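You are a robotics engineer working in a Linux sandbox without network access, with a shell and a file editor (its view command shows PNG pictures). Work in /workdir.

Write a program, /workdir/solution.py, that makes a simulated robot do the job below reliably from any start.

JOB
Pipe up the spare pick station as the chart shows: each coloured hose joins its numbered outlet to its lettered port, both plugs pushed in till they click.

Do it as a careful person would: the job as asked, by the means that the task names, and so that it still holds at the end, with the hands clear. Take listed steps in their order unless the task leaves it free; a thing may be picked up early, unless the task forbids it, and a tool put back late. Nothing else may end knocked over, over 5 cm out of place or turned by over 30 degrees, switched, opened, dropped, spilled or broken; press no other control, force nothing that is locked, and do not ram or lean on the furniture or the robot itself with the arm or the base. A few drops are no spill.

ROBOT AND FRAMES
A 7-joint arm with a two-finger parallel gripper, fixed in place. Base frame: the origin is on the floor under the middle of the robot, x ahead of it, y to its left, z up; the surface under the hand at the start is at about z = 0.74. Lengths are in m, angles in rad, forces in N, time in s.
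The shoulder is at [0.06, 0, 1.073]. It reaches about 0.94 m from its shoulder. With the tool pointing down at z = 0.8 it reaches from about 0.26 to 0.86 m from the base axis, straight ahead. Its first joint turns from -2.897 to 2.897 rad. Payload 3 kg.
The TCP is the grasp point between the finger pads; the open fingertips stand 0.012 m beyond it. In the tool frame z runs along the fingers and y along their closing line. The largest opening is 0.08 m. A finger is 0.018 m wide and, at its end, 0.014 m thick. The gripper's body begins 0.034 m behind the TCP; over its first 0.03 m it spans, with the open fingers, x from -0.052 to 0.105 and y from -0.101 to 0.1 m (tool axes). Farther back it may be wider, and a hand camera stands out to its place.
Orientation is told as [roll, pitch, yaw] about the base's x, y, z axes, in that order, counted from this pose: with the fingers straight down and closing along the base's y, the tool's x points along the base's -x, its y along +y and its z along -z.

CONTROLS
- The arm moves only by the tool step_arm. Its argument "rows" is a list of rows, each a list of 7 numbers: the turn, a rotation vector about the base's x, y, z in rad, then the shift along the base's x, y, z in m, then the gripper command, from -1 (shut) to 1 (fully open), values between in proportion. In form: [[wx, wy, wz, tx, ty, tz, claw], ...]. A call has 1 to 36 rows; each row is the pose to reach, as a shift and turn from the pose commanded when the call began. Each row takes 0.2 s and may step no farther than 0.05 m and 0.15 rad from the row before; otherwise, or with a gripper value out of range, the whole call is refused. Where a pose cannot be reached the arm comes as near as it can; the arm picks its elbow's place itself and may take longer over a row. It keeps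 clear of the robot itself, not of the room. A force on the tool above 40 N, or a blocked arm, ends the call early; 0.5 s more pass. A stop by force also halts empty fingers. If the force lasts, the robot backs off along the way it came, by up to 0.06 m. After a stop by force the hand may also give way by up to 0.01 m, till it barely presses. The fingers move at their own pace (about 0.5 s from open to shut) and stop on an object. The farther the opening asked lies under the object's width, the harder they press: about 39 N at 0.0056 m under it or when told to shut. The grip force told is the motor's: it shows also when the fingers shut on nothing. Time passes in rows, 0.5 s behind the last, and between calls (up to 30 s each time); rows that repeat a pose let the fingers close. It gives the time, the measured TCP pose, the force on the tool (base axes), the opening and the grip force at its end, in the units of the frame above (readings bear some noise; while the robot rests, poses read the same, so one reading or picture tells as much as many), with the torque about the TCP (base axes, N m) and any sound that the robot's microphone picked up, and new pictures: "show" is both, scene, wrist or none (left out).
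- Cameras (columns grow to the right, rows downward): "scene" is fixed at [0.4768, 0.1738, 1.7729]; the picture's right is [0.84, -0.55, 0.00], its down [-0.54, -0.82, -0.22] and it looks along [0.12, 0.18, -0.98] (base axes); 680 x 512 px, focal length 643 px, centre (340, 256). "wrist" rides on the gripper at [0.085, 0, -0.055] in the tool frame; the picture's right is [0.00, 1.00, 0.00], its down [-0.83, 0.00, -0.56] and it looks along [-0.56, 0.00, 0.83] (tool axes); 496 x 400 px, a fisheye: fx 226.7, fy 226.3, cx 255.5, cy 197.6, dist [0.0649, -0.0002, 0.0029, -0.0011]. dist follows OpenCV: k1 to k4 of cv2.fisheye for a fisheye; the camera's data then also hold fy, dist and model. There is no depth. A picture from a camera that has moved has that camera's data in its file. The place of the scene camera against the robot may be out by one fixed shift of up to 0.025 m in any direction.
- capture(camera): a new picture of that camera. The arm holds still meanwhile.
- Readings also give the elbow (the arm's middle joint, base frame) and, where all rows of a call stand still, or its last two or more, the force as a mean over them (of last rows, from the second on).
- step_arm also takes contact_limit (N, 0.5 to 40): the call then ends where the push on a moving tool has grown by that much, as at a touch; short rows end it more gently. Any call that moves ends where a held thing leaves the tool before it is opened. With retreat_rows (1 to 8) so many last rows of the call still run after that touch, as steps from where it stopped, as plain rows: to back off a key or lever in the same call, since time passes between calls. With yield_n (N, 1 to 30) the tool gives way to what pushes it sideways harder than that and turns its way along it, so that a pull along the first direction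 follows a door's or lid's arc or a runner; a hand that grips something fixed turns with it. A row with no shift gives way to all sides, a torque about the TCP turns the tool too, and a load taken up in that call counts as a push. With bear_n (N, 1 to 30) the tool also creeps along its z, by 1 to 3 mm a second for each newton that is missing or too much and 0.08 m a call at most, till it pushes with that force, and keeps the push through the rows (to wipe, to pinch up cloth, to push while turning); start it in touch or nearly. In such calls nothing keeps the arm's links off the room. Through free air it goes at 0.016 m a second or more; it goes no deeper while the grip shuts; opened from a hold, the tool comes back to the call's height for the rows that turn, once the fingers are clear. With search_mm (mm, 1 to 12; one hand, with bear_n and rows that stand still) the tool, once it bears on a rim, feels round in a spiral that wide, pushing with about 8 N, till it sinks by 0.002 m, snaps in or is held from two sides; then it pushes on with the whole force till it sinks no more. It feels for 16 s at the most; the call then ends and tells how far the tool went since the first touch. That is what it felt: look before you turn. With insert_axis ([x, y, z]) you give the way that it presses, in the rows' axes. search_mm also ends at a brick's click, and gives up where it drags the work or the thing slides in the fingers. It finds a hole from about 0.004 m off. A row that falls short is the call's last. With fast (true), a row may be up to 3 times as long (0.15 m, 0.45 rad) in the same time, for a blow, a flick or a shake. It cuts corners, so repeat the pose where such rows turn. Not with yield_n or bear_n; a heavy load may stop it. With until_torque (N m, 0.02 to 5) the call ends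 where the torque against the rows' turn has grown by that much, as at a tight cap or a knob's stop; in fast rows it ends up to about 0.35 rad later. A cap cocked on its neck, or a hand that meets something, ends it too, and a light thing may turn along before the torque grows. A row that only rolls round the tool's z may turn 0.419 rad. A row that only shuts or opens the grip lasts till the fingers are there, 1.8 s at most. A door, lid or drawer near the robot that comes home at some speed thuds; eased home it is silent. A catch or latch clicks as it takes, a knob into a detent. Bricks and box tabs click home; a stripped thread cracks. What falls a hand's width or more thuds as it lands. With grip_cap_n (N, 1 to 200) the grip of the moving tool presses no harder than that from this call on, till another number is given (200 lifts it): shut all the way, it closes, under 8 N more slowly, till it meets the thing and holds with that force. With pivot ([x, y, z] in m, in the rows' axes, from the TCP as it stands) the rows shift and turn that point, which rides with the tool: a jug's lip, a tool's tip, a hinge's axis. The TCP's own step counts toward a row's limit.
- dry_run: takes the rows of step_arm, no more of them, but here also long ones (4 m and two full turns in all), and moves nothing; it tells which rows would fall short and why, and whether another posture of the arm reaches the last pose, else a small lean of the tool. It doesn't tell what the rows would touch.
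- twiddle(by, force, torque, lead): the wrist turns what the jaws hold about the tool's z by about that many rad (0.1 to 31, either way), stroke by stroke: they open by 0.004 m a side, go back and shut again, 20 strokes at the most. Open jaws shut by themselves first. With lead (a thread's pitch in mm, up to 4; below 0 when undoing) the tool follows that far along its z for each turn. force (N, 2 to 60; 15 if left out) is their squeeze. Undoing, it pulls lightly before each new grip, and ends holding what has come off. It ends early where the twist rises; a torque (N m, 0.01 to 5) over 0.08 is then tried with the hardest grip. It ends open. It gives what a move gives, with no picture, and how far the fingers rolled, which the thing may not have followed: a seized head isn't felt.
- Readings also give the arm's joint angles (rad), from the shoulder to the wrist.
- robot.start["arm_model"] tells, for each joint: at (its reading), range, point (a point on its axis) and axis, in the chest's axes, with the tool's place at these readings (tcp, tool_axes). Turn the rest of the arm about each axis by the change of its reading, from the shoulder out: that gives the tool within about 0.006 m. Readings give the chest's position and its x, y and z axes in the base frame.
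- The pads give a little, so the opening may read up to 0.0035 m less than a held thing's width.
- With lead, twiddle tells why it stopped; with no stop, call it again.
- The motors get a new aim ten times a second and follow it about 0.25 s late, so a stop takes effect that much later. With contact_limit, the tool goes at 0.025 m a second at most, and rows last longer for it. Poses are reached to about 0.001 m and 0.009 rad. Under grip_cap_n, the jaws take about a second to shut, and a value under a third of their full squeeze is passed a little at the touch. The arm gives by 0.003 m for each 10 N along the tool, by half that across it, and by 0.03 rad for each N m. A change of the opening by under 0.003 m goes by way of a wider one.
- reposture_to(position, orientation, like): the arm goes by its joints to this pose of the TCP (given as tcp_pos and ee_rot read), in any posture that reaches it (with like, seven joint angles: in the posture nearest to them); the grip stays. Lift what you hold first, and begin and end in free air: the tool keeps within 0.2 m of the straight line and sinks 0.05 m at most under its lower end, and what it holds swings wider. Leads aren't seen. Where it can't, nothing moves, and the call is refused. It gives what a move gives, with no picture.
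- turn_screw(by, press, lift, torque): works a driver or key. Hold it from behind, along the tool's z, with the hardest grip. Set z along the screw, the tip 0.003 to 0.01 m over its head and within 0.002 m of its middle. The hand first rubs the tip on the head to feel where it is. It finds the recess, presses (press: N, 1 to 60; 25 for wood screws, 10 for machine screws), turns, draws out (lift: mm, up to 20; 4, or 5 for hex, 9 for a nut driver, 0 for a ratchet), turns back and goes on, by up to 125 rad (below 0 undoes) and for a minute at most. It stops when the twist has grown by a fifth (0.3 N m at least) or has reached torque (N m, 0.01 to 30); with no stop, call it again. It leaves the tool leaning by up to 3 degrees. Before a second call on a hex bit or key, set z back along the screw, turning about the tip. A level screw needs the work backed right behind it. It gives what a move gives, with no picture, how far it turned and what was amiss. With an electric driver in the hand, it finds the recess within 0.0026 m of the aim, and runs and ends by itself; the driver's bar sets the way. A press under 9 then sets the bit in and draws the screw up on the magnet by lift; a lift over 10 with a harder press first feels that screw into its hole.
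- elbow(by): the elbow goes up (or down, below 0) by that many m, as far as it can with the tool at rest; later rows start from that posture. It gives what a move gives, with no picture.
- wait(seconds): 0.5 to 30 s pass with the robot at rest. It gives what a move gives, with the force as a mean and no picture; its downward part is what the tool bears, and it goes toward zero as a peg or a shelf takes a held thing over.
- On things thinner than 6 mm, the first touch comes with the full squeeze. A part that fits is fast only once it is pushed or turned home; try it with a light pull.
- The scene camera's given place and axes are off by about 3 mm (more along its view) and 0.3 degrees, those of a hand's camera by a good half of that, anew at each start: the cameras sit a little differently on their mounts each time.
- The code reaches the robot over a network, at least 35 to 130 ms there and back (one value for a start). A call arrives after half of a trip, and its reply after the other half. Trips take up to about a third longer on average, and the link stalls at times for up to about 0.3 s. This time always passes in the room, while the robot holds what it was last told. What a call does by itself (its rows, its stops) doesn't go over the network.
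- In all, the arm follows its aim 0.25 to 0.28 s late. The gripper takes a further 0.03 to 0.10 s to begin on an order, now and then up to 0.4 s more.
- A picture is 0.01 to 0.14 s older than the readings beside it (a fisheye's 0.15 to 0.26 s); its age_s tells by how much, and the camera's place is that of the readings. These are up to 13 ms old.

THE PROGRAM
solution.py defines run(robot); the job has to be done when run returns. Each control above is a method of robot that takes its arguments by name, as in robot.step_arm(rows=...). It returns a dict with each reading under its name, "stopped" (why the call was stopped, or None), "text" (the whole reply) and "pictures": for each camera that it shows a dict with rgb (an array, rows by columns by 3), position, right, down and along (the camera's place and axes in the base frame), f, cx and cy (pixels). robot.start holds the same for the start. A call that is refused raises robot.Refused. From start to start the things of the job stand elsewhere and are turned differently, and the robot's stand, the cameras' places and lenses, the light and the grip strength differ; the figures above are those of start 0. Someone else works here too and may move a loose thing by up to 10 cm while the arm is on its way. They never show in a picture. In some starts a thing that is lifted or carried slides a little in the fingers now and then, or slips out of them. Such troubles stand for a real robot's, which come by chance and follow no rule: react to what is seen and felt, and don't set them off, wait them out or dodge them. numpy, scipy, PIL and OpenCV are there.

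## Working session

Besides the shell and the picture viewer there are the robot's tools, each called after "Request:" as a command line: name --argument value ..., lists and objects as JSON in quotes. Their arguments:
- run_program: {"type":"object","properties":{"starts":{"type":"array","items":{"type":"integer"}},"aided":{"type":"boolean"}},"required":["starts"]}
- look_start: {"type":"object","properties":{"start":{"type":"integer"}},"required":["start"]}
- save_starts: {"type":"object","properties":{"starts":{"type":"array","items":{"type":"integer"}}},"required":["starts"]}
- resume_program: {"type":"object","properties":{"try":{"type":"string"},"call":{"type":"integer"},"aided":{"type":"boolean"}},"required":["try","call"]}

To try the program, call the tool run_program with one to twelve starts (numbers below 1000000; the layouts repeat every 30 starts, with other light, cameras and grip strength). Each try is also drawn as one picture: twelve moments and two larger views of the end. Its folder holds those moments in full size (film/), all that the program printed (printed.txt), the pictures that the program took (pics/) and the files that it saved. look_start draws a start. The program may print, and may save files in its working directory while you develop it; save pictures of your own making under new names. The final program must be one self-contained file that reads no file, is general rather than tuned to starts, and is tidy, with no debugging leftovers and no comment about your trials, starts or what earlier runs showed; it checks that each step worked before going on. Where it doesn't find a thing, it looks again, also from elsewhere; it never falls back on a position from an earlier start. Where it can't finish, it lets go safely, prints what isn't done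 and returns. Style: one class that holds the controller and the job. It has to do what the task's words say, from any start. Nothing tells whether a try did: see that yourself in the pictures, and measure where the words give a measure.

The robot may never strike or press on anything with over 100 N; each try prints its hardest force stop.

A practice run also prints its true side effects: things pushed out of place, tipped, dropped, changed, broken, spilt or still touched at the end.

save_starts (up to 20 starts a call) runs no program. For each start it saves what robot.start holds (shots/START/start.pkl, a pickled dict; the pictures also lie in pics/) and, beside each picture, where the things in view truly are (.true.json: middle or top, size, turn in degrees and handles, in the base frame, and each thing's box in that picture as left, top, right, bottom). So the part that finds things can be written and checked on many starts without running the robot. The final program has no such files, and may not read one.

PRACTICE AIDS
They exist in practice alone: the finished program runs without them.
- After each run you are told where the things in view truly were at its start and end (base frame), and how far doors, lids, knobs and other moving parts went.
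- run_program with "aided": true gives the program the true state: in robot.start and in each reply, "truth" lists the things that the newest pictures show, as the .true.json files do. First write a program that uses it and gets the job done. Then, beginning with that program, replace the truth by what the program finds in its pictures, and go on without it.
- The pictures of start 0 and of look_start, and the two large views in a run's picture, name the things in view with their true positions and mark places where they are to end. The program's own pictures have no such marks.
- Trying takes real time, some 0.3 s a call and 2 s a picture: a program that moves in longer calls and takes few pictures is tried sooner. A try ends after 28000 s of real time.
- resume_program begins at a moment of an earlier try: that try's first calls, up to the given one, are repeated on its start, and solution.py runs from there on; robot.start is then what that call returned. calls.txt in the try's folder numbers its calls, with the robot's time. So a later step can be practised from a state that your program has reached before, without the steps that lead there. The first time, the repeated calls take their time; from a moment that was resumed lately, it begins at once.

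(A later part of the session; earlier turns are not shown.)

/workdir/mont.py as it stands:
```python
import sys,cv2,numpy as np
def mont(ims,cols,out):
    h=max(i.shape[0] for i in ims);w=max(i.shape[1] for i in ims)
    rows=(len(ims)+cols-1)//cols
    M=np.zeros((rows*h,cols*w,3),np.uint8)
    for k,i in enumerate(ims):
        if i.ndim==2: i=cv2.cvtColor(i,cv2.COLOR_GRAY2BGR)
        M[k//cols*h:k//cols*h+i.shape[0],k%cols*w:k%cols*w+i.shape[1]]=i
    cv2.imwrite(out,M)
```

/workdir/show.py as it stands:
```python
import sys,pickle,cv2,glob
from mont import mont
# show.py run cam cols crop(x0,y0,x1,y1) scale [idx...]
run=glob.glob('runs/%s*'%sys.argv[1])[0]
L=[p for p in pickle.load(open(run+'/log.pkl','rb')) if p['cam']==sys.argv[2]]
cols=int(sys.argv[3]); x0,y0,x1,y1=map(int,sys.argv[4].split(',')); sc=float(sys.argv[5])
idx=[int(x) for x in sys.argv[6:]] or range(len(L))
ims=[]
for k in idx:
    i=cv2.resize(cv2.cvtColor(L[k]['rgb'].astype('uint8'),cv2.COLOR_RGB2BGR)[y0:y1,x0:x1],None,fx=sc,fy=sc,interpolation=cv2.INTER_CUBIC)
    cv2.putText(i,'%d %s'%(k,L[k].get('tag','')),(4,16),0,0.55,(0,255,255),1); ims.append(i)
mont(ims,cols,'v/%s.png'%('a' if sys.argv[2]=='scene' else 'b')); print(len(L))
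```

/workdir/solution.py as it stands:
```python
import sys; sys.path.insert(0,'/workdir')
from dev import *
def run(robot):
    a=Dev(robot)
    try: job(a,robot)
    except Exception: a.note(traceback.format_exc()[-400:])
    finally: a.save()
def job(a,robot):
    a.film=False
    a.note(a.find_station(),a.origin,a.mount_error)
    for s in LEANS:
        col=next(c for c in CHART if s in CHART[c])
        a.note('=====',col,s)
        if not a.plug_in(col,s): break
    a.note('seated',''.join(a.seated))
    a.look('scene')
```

```bash
cd /workdir; python show.py 029_start26 wrist 4 110,110,390,330 1.1 18 19 22 24; cp v/b.png v/c.png; python show.py 029_start0 wrist 4 110,110,390,330 1.1 21 22 24 25; python -c "
import cv2,numpy as np
cv2.imwrite('v/b.png',np.vstack([cv2.imread('v/c.png'),cv2.imread('v/b.png')]))"; awk '$1>185 && $1<196' runs/029_start26/calls_dev.txt | cut -c1-120;  awk '$1>205 && $1<220' runs/029_start26/calls_dev.txt | cut -c1-120
```

```text
57
62
 185.6 5 [-0.248 -0.028  0.845] F [-0.13, 0.02, 0.12] w 0.0194 q [ 1.11  0.36 -0.04  2.26  0.56  0.49  1.46] {}
 187.8 6 [-0.248  0.028  0.808] F [-1.1, 0.2, -0.7] w 0.0194 q [0.72 0.58 0.25 2.07 1.4  0.59 0.74] {}
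 189.4 5 [-0.247  0.026  0.767] F [1.1, 0.1, 0.2] w 0.0194 q [0.71 0.68 0.25 2.03 1.44 0.57 0.66] {}
 190.8 3 [-0.247  0.026  0.767] F [0.0, -0.02, 0.03] w 0.0 q [0.71 0.68 0.25 2.03 1.44 0.57 0.67] {}
 192.0 2 [-0.247  0.026  0.767] F [0.24, 0.13, -0.19] w 0.0187 q [0.71 0.68 0.25 2.03 1.44 0.57 0.67] {}
 194.0 3 [-0.245  0.027  0.819] F [0.47, -0.06, 0.28] w 0.0187 q [0.71 0.55 0.25 2.09 1.37 0.6  0.77] {}
 205.2 5 [-0.245 -0.033  0.842] F [0.06, 0.12, -0.11] w 0.0187 q [0.98 0.35 0.08 2.29 0.5  0.46 1.51] {}
 208.0 5 [-0.239  0.02   0.803] F [0.0, 0.13, 0.1] w 0.0187 q [0.58 0.59 0.44 2.12 1.31 0.34 0.89] {}
 209.8 6 [-0.24   0.022  0.761] F [-1.7, 0.2, 0.6] w 0.0187 q [0.58 0.71 0.45 2.06 1.34 0.31 0.8 ] {}
 211.2 3 [-0.24   0.022  0.761] F [-0.14, 0.04, 0.09] w 0.0102 q [0.58 0.71 0.45 2.06 1.34 0.31 0.8 ] {}
 212.6 4 [-0.24   0.022  0.76 ] F [-0.88, 0.15, 13.39] w 0.0102 q [0.59 0.71 0.44 2.06 1.39 0.31 0.76] {}
 214.9 2 [-0.239  0.022  0.76 ] F [0.11, -0.02, 0.07] w 0.0194 q [0.59 0.71 0.44 2.06 1.39 0.31 0.76] {}
 216.1 3 [-0.234  0.016  0.755] F [-0.7, 2.0, 3.9] w 0.0194 q [0.58 0.71 0.43 2.07 1.39 0.31 0.75] {}
 217.5 3 [-0.233  0.016  0.754] F [-0.44, 0.89, 3.12] w 0.0108 q [0.59 0.71 0.43 2.07 1.37 0.31 0.76] {}
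 218.9 4 [-0.233  0.016  0.754] F [-4.01, -2.56, 20.2] w 0.0108 q [0.58 0.71 0.43 2.07 1.38 0.31 0.76] {}
```

View /workdir/v/b.png

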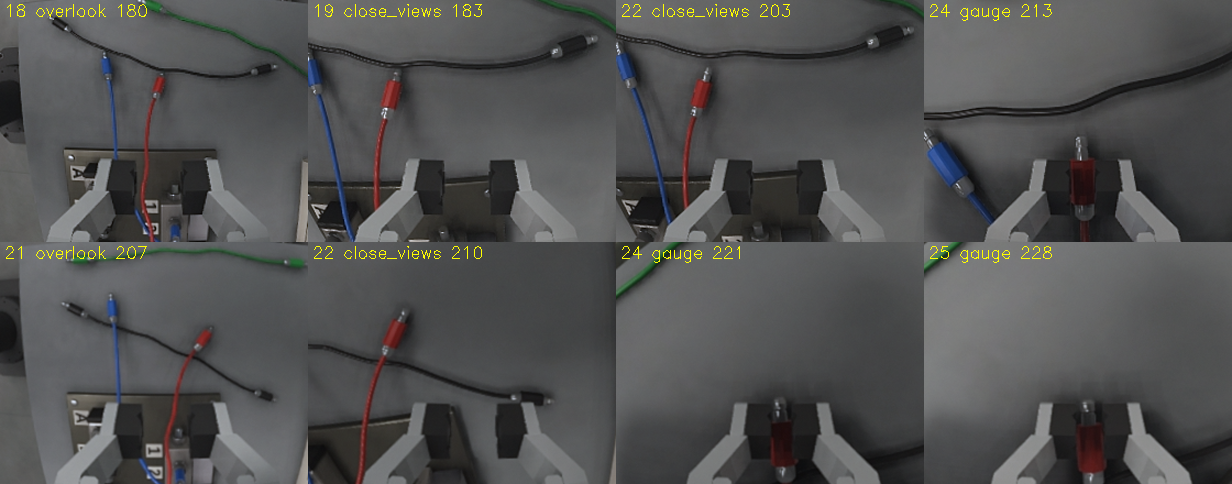

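```bash
cd /workdir; ls; wc -l core.py dev.py solution.py
```

```text
__pycache__
ba.pkl
ba.py
bk_cases.pkl
brief.sh
cam.py
coarse.pkl
col.py
core.py
core_v0.py
core_v1.py
core_v2.py
core_v3.py
dev.py
ex1.py
ex2.py
ex3.py
ex4.py
ex5.py
ex6.py
idx.py
kin.py
lib0.py
mont.py
pics
pl1.py
rep.sh
runs
shots
show.py
sol_plan.py
solution.py
start0
t_bk.py
t_bk2.py
t_bk3.py
t_bk4.py
t_ch.py
t_cl.py
t_f.py
t_plug.py
t_rank.py
t_sl.py
t_sv.py
t_tr.py
tilt.py
v
 1053 core.py
   63 dev.py
   16 solution.py
 1132 total
```

```bash
cd /workdir; sed -n 1,420p core.py
```

```text
"""Pipes up the pick station: five hoses, each from its outlet to its port."""
import itertools

import cv2
import numpy as np
from scipy.optimize import least_squares
from scipy.spatial.transform import Rotation

# The station in its own frame: u to the right, v toward the chart, z above the floor.
LABEL_Z = 0.7502
SOCKETS = {
    "1": (-0.080, 0.05, 0.7993), "2": (-0.040, 0.05, 0.7993), "3": (0.0, 0.05, 0.7993),
    "4": (0.040, 0.05, 0.7993), "5": (0.080, 0.05, 0.7993),
    "A": (-0.130, -0.05, 0.7972), "B": (-0.075, -0.05, 0.7972), "C": (0.0, -0.05, 0.7911),
    "D": (0.070, -0.05, 0.7932), "E": (0.110, -0.05, 0.7932),
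}
HOLES = np.array(list(SOCKETS.values()))
LABELS = np.array([(u, v - 0.033, LABEL_Z) for u, v, _ in HOLES])

TABLE_Z = 0.740
# What the hand has to keep clear of, in the same frame: (u from, u to, v from, v to, top).
PLATE = (-0.165, 0.165, -0.103, 0.106, 0.750)
FIXTURES = [
    PLATE, (-0.370, 0.900, -0.165, 0.600, TABLE_Z),
    (-0.105, 0.105, 0.033, 0.095, 0.786), (-0.122, 0.122, 0.042, 0.058, 0.776),
    (-0.146, -0.035, -0.066, -0.034, 0.785), (-0.015, 0.035, -0.066, -0.034, 0.777),
    (0.055, 0.148, -0.066, -0.034, 0.779), (-0.900, -0.395, -0.300, 0.600, 0.778),
    (-0.900, -0.470, -0.200, 0.600, 0.850), (0.440, 0.900, -0.165, 0.000, 0.792),
    (0.460, 0.900, 0.000, 0.600, 0.850),
]
CHART_WIDTH, CHART_SLOPE, CHART_TOP = 0.42, 0.5, 1.01

# The hand in the tool frame: (half width, outline in x and z). The fingers are added by their opening.
HAND_PARTS = [
    (0.101, [(-0.021, -0.034), (0.021, -0.034), (0.030, -0.107), (-0.030, -0.107)]),
    (0.012, [(-0.030, -0.046), (-0.052, -0.046), (-0.052, -0.086), (-0.030, -0.086)]),
    (0.014, [(0.073, -0.063), (0.097, -0.047), (0.112, -0.070), (0.088, -0.087)]),
    (0.045, [(-0.045, -0.107), (0.045, -0.107), (0.060, -0.300), (-0.060, -0.300)]),
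]
FINGER_CORNER = np.array([0.009, 0.0, 0.012])
FINGER_OUTLINE = [(-0.009, 0.012), (0.009, 0.012), (0.009, -0.034), (-0.009, -0.034)]

# A plug along its axis, measured from the middle of its coloured body: (from, to, radius).
NOSE, BODY, COLLAR = (0.010, 0.022, 0.003), (-0.010, 0.010, 0.0062), (-0.017, -0.010, 0.0045)
STUB = (-0.024, -0.017, 0.002)
LYING_Z = TABLE_Z + 0.006
TINTS = {"blue": (-0.63, -0.01, 0.64), "red": (0.75, -0.35, -0.40),
         "green": (-0.40, 0.52, -0.12), "yellow": (0.52, 0.31, -0.83)}

METAL, HIGH = -0.4, 7.0
SLANTS = np.radians([44, 51])
CHART = {"blue": "1B", "red": "2A", "green": "E3", "yellow": "D4", "black": "5C"}
LEANS = {"1": 45, "2": 45, "A": 320, "B": 315, "D": 285, "E": 300, "3": 45, "4": 45, "5": 45, "C": 290}
SURVEYS = [(0.24, 0.03), (-0.24, 0.03), (0.10, 0.13), (0.20, -0.08), (-0.20, -0.08), (-0.10, 0.13)]
ATTEMPTS = 10
MAP_CELL = 0.001
MAP_US, MAP_VS = np.arange(-0.46, 0.52, MAP_CELL), np.arange(-0.22, 0.40, MAP_CELL)
ON_TABLE = ((MAP_US > -0.365) & (MAP_US < 0.43) & (MAP_VS > -0.16)[:, None]
            & ((abs(MAP_US) > 0.17) | (abs(MAP_VS) > 0.11)[:, None]))
TRAILS = {"1": 190, "2": 165, "D": 22, "E": 5, "5": -32}
GRIP = 0.0075
PLUG_WIDTHS = (0.008, 0.0135)
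AJAR = 0.019
TRAIL = 0.21
HANG = 0.065
TOUCHDOWN = 0.28
CRUISE_Z = 1.0
PROBES = sorted(((0.0018 * (i + j % 2 / 2), 0.0016 * j) for i in range(-4, 4) for j in (-1, 0, 1)),
                key=lambda probe: np.hypot(probe[0] - 0.0001, 2.5 * probe[1]))[:13]
YAW_MIDDLE = np.radians(20)

UP = np.array([0.0, 0.0, 1.0])
SHOULDER = np.array([0.06, 0.0, 1.073])
TOOL_DOWN = np.diag([-1.0, 1.0, -1.0])
CAMERA_AT = np.array([0.085, 0.0, -0.055])
CAMERA_ALONG = np.array([-0.56, 0.0, 0.828])


def unit(v):
    v = np.asarray(v, float)
    return v / np.maximum(np.linalg.norm(v, axis=-1, keepdims=True), 1e-12)


def turn(vector):
    return Rotation.from_rotvec(vector).as_matrix()


def turn_between(first, second):
    return Rotation.from_matrix(second @ first.T).as_rotvec()


def heading(angle):
    return np.array([np.cos(angle), np.sin(angle), 0.0])


def tool_axes(yaw, tilt):
    """Fingers down, then tipped toward the heading yaw; the camera is on the side away from it."""
    return turn([0, 0, yaw]) @ turn([0, -tilt, 0]) @ TOOL_DOWN


def wrap(angle):
    return (angle + np.pi) % (2 * np.pi) - np.pi


def bearing(place):
    """The direction in which a place lies from the shoulder."""
    return np.arctan2(place[1], place[0] - SHOULDER[0])


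def yaw_and_tilt(place, axes):
    """A tool pose as a yaw within the wrist's range, followed by a rotation vector that tips the fingers."""
    rotation = axes @ TOOL_DOWN
    *_, z, w = Rotation.from_matrix(rotation).as_quat()
    middle = bearing(place) + YAW_MIDDLE
    yaw = middle + wrap(2 * np.arctan2(z, w) - middle)
    return yaw, turn_between(np.eye(3), turn(-yaw * UP) @ rotation)


def yaw_margin(place, axes):
    """How far a pose is from the yaw at which the wrist has to go round the other way."""
    return np.pi - abs(yaw_and_tilt(place, axes)[0] - bearing(place) - YAW_MIDDLE)


def upright(place, axes, height):
    """The pose over a place with the fingers straight down, drawn in as far as the arm's length asks."""
    reach = 0.088 + np.sqrt(0.69 ** 2 - (height - 0.866) ** 2)
    spot = (place - SHOULDER) * [1, 1, 0]
    spot = SHOULDER + spot * min(1.0, reach / np.linalg.norm(spot))
    yaw = np.clip(yaw_and_tilt(place, axes)[0], bearing(place) - 1.95, bearing(place) + 3.52)
    return np.r_[spot[:2], height], turn(yaw * UP) @ TOOL_DOWN


def sidelong(place, axes):
    """A tipped pose swung away from pointing outward, to where the wrist can follow the tipping."""
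    return turn(max(1.48 + bearing(place) - yaw_and_tilt(place, axes)[0], 0) * UP) @ axes


def shell(outline, left, right, gap=0.006):
    """Points all over the rim of an outline in x and z, drawn out along y."""
    corners = np.array(outline)
    rim = np.vstack([np.linspace(a, b, 2 + int(np.linalg.norm(b - a) / gap))
                     for a, b in zip(corners, np.roll(corners, -1, 0))])
    return np.array([(x, y, z) for y in np.linspace(left, right, 2 + int(abs(right - left) / gap)) for x, z in rim])


HAND = np.vstack([shell(outline, -half, half) for half, outline in HAND_PARTS])
FINGER = shell(FINGER_OUTLINE, 0, 0.014, 0.003)
FINGER[:, 1] *= np.interp(FINGER[:, 2], [-0.022, -0.006], [1.86, 1.0])


def project(view, points):
    """Pixel places of points in the base frame; those behind the camera land outside the picture."""
    c = (np.asarray(points, float) - view["position"]) @ view["axes"].T
    if view["dist"] is None:
        scale = 1.0 / np.maximum(c[..., 2], 1e-4)
    else:
        radius = np.maximum(np.hypot(c[..., 0], c[..., 1]), 1e-9)
        angle = np.minimum(np.arctan2(radius, c[..., 2]), 1.9)
        scale = angle * np.polyval([*view["dist"][::-1], 1.0], angle ** 2) / radius
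    return c[..., :2] * scale[..., None] * view["focal"] + view["centre"]


def sample(view, points, image=None):
    """The picture's values at a grid of points."""
    pixels = project(view, points).astype(np.float32)
    source = view["rgb"] if image is None else image
    return cv2.remap(source, pixels[..., 0], pixels[..., 1], cv2.INTER_LINEAR)


def grid(origin, across, along, xs, ys):
    return origin + xs[None, :, None] * across + ys[:, None, None] * along


def peak(score):
    """Column and row of a score map's top, to a fraction of a cell; None if it lies on the rim."""
    j, i = np.unravel_index(score.argmax(), score.shape)
    if not (0 < i < score.shape[1] - 1 and 0 < j < score.shape[0] - 1):
        return None
    shift = [0.5 * (a - c) / min(a - 2 * b + c, -1e-9) for a, b, c in (score[j, i - 1:i + 2], score[j - 1:j + 2, i])]
    return np.array([i, j]) + shift


def paint(patch, colour, cell):
    """How much of each pixel (0 to 1) is of a hose's colour; cell is a pixel's size in m."""
    if colour == "black":
        bright = patch.max(2) + 2
        size = 2 * int(0.011 / cell) + 1
        ground = cv2.morphologyEx(cv2.blur(bright, (size // 5, size // 5)), cv2.MORPH_CLOSE, np.ones((size, size)))
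        return np.clip((0.92 - bright / ground) / 0.6, 0, 1)
    shade = np.log(patch + 4)
    chroma = shade - shade.mean(2, keepdims=True)
    tint = np.array(TINTS[colour], np.float32)
    strength = chroma @ tint / np.linalg.norm(tint)
    likeness = strength / (np.linalg.norm(chroma, axis=2) + 1e-3)
    return np.clip(strength / np.linalg.norm(tint), 0, 1) * np.clip((likeness - 0.8) / 0.12, 0, 1)


class PipeUp:
    def __init__(self, robot):
        self.robot = robot
        self.now = robot.start
        self.aim = (self.position, self.axes)
        self.opening = 0.08
        self.mount_error = np.zeros(6)
        self.origin = None
        self.frame = None
        self.chart = None
        self.seated = {}
        self.clutter = np.zeros(ON_TABLE.shape, np.uint8)
        self.room_maps = [np.ones(ON_TABLE.shape)] * 2
        self.held = None
        self.clicked = False
        self.failed_grasps = []
        self.used_spots = []

    # ------------------------------------------------------------------ motion

    @property
    def position(self):
        return np.array(self.now["tcp_pos"], float)

    @property
    def axes(self):
        return Rotation.from_euler("xyz", self.now["ee_rot"]).as_matrix() @ TOOL_DOWN

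    @property
    def force(self):
        return np.array(self.now.get("mean force", self.now["ft_force"]), float)

    def rows(self, poses):
        start, start_axes = self.aim
        claw = float(np.clip(self.opening / 0.04 - 1, -1, 1))
        rows, last = [], np.zeros(3)
        for place, axes in poses:
            short = turn_between(start_axes, axes)
            last = min(short, short - 2 * np.pi * unit(short), key=lambda vector: np.linalg.norm(vector - last))
            rows.append([*last.tolist(), *(place - start).tolist(), claw])
        return rows

    def send(self, poses, **options):
        """One call of step_arm through the given poses. Tells whether it ran to its end."""
        self.step(poses, **options)
        self.aim = poses[-1]
        free = np.linalg.norm(self.force) < 2.5
        if free and not self.now["stopped"] and np.linalg.norm(self.position - self.aim[0]) > 0.002:
            self.step([self.aim])
        arrived = not self.now["stopped"] and not (free and np.linalg.norm(self.position - self.aim[0]) > 0.015)
        if free or self.now["stopped"]:
            self.aim = (self.position, self.axes)
        return arrived

    def step(self, poses, **options):
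        self.now = self.robot.step_arm(rows=self.rows(poses), **options)
        heard = str(self.now.get("heard"))
        self.clicked = (self.clicked or "snap" in heard) and "pop" not in heard

    def path(self, waypoints, step, swing):
        """Poses through the waypoints that never turn the wrist past its end stop."""
        poses, place = [], self.aim[0]
        yaw, tilt = yaw_and_tilt(*self.aim)
        for goal, goal_axes in waypoints:
            goal_yaw, goal_tilt = yaw_and_tilt(goal, goal_axes)
            angle = np.hypot(goal_yaw - yaw, np.linalg.norm(goal_tilt - tilt))
            count = int(np.ceil(max(np.linalg.norm(goal - place) / step, angle / swing) - 1e-6))
            for k in np.linspace(0, 1, count + 1)[1:]:
                axes = turn((yaw + k * (goal_yaw - yaw)) * UP) @ turn(tilt + k * (goal_tilt - tilt)) @ TOOL_DOWN
                poses.append((place + k * (goal - place), axes))
            place, yaw, tilt = goal, goal_yaw, goal_tilt
        return poses or [self.aim]

    def reaches(self, waypoints):
        return "would fall short" not in self.robot.dry_run(rows=self.rows(self.path(waypoints, 0.3, 0.6)[:36]))

    def follow(self, waypoints, step=0.034, swing=0.11, rest=0, **options):
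        poses = self.path(waypoints, step, swing)
        poses += [poses[-1]] * rest
        return all(self.send(poses[k:k + 24], **options) for k in range(0, len(poses), 24))

    def go(self, place, axes=None, **options):
        return self.follow([(np.asarray(place, float), self.aim[1] if axes is None else axes)], **options)

    def set_opening(self, opening, rows=3, **options):
        self.opening = opening
        self.send([self.aim] * rows, **options)

    def over(self, place, axes, near=0.1):
        """Waypoints to a pose; a long way or a wide turn is made upright, at a height that clears the hoses."""
        start, start_axes = self.aim
        swing = abs(yaw_and_tilt(start, start_axes)[0] - yaw_and_tilt(place, axes)[0])
        if np.linalg.norm((place - start)[:2]) < near and swing < 0.7:
            return [(place, axes)]
        height = max(start[2], place[2], CRUISE_Z)
        return [(np.r_[start[:2], max(start[2], 0.93)], start_axes), upright(start, start_axes, height),
                upright(place, axes, height), (np.r_[place[:2], max(place[2], 0.93)], axes), (place, axes)]

    def straighten(self):
        """Rises and brings a swung-out elbow or a flipped wrist back to the plain posture."""
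        joints = self.now["joint angles"]
        if abs(joints[2]) < 0.45 and abs(joints[4]) < 1.2 and joints[5] > 0:
            return
        self.go(np.r_[self.aim[0][:2], max(self.aim[0][2], CRUISE_Z + 0.04)])
        place, axes = upright(*self.aim, self.aim[0][2])
        like = [bearing(place), 0.2, 0.0, 2.0, 0.0, 0.9, bearing(place) - yaw_and_tilt(place, axes)[0]]
        try:
            self.now = self.robot.reposture_to(
                position=place.tolist(), like=[float(angle) for angle in like],
                orientation=Rotation.from_matrix(axes @ TOOL_DOWN).as_euler("xyz").tolist())
            self.aim = (self.position, self.axes)
        except self.robot.Refused:
            self.debug("refused")

    def clearance(self, place, axes, opening, floor=TABLE_Z):
        """How near the hand at this pose comes to anything rigid; the fingers may go down to the floor given."""
        boxes = FIXTURES + [(u - 0.008, u + 0.008, v - 0.008, v + 0.008, z) for u, v, z in HOLES]
        boxes += [(u - 0.005, u + 0.005, v - 0.005, v + 0.005, z + 0.028) for u, v, z in map(SOCKETS.get, self.seated)]
        finger = FINGER + [0, opening / 2, 0]
        points = place + np.vstack([HAND, finger, finger * [1, -1, 1]]) @ axes.T
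        across, back, z = ((points - self.chart[0]) @ self.chart[1]).T
        gaps = [np.max([(CHART_SLOPE * z - back) / np.hypot(1, CHART_SLOPE), z + TABLE_Z - CHART_TOP,
                        abs(across) - CHART_WIDTH / 2], axis=0).min() - 0.008]
        u, v, z = self.to_station(points).T
        for left, right, front, back, top in boxes:
            outside = np.array([np.maximum(left - u, u - right), np.maximum(front - v, v - back), z - top])
            gap = np.linalg.norm(np.maximum(outside, 0), axis=0) + np.minimum(outside.max(0), 0)
            gaps.append(gap[:len(HAND) if top <= floor else None].min())
        return min(gaps)

    # ----------------------------------------------------------------- cameras

    def view_of(self, picture):
        axes = Rotation.from_matrix([picture["right"], picture["down"], picture["along"]]).as_matrix()
        fisheye = picture.get("model") == "fisheye"
        rgb = np.asarray(picture["rgb"], np.float32)
        shade = np.log(rgb[rgb.min(2) >= np.median(rgb.min(2))] + 4)
        cast = np.exp(np.median(shade - shade.mean(1, keepdims=True), axis=0))
        view = {"rgb": rgb / cast, "given": (np.array(picture["position"], float), axes),
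                "focal": np.array([picture["f"], picture.get("fy", picture["f"])], float),
                "centre": np.array([picture["cx"], picture["cy"]], float),
                "dist": np.array(picture["dist"], float) if fisheye else None,
                "tool": (self.position, self.axes), "width": self.now["gripper_width"]}
        return self.remount(view, self.mount_error if fisheye else np.zeros(6))

    @staticmethod
    def remount(view, error):
        place, axes = view["given"]
        return {**view, "position": place + axes.T @ error[:3], "axes": turn(error[3:]) @ axes}

    def look(self, camera="wrist"):
        return self.view_of(self.robot.capture(camera=camera)["pictures"][camera])

    def look_at(self, target, distance, yaw, tilt):
        axes = tool_axes(yaw, tilt)
        self.go(target - axes @ (CAMERA_ALONG * distance + CAMERA_AT), axes, rest=2)
        return self.look()

    # ----------------------------------------------------------------- station

    def to_base(self, points):
        return self.origin + np.asarray(points, float) @ self.frame.T

    def to_station(self, points):
        return (np.asarray(points, float) - self.origin) @ self.frame

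    @staticmethod
    def spot_station(view):
        """Where the pattern of ten white labels fits the picture best: score (0 to 1), x, y, yaw."""
        cell = 0.002
        xs, ys = np.arange(0.0, 1.0, cell), np.arange(-0.7, 0.8, cell)
        shade = np.log(sample(view, grid(UP * LABEL_Z, heading(0), heading(np.pi / 2), xs, ys)).min(2) + 12)
        radius = np.hypot(*np.mgrid[-9:10, -9:10]) * cell
        label, ground = (radius >= 0.006) & (radius <= 0.0105), (radius >= 0.0145) & (radius <= 0.018)
        kernel = (label / label.sum() - ground / ground.sum()).astype(np.float32)
        response = np.clip(cv2.filter2D(shade, -1, kernel) / 0.6, -0.5, 1.0)
        best = (-1.0, 0.0, 0.0, 0.0)
        for yaw in np.radians(np.arange(-179.0, 180.0, 2.0)):
            offsets = np.rint(LABELS @ turn([0, 0, yaw]).T / cell).astype(int)
            score = sum(np.roll(response, (-dy, -dx), (0, 1)) for dx, dy, _ in offsets) / len(offsets)
            j, i = np.unravel_index(score.argmax(), score.shape)
            best = max(best, (float(score[j, i]), xs[i], ys[j], yaw))
        return best

    def sight_mark(self, view, mark, is_label, reach):
        """The pixel at which a label or a socket's hole near the station point mark is seen, or None."""
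        cell = 0.0004
        half = 34 if is_label else 16
        y, x = np.mgrid[-half:half + 1, -half:half + 1] * cell
        if is_label:
            size = np.maximum(abs(x), abs(y))
            bright, dark = (size > 0.009) & (size <= 0.011), (size > 0.011) & (size < 0.013)
        else:
            size = np.hypot(x, y)
            bright, dark = (size > 0.0035) & (size < 0.0058), size < 0.003
        kernel = (bright / bright.sum() - dark / dark.sum()).astype(np.float32)
        margin = int(reach / cell)
        steps = np.arange(-half - margin, half + margin + 1) * cell
        centre = self.to_base(mark)
        patch = sample(view, grid(centre, self.frame[:, 0], self.frame[:, 1], steps, steps)).mean(2)
        score = cv2.matchTemplate(patch, kernel, cv2.TM_CCORR)
        top = peak(score)
        if top is None or patch.min() < 1 or score.max() < 0.25 * patch.mean():
            return None
        return project(view, centre + self.frame[:, :2] @ (top - margin) * cell)

    def fit_station(self, views):
        """Fits the station's place and the hand camera's mounting error to the labels and holes seen."""
        marks = np.vstack([LABELS, HOLES])
        state = np.r_[self.origin, np.arctan2(self.frame[1, 0], self.frame[0, 0]), self.mount_error]
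        for reach in (0.008, 0.004, 0.003):
            seen = []
            for view in views:
                mounted = self.remount(view, state[4:])
                pixels = {k: self.sight_mark(mounted, mark, k < len(LABELS), reach) for k, mark in enumerate(marks)}
                pixels = {k: pixel for k, pixel in pixels.items() if pixel is not None}
                if pixels:
                    seen.append((view, marks[list(pixels)], np.array(list(pixels.values()))))

            def misfit(x):
                errors = [project(self.remount(view, x[4:]), x[:3] + points @ turn([0, 0, x[3]]).T) - pixels
                          for view, points, pixels in seen]
                return np.concatenate([*map(np.ravel, errors), 0.3 * x[4:] / 0.003, [0.3 * x[2] / 0.001]])
```

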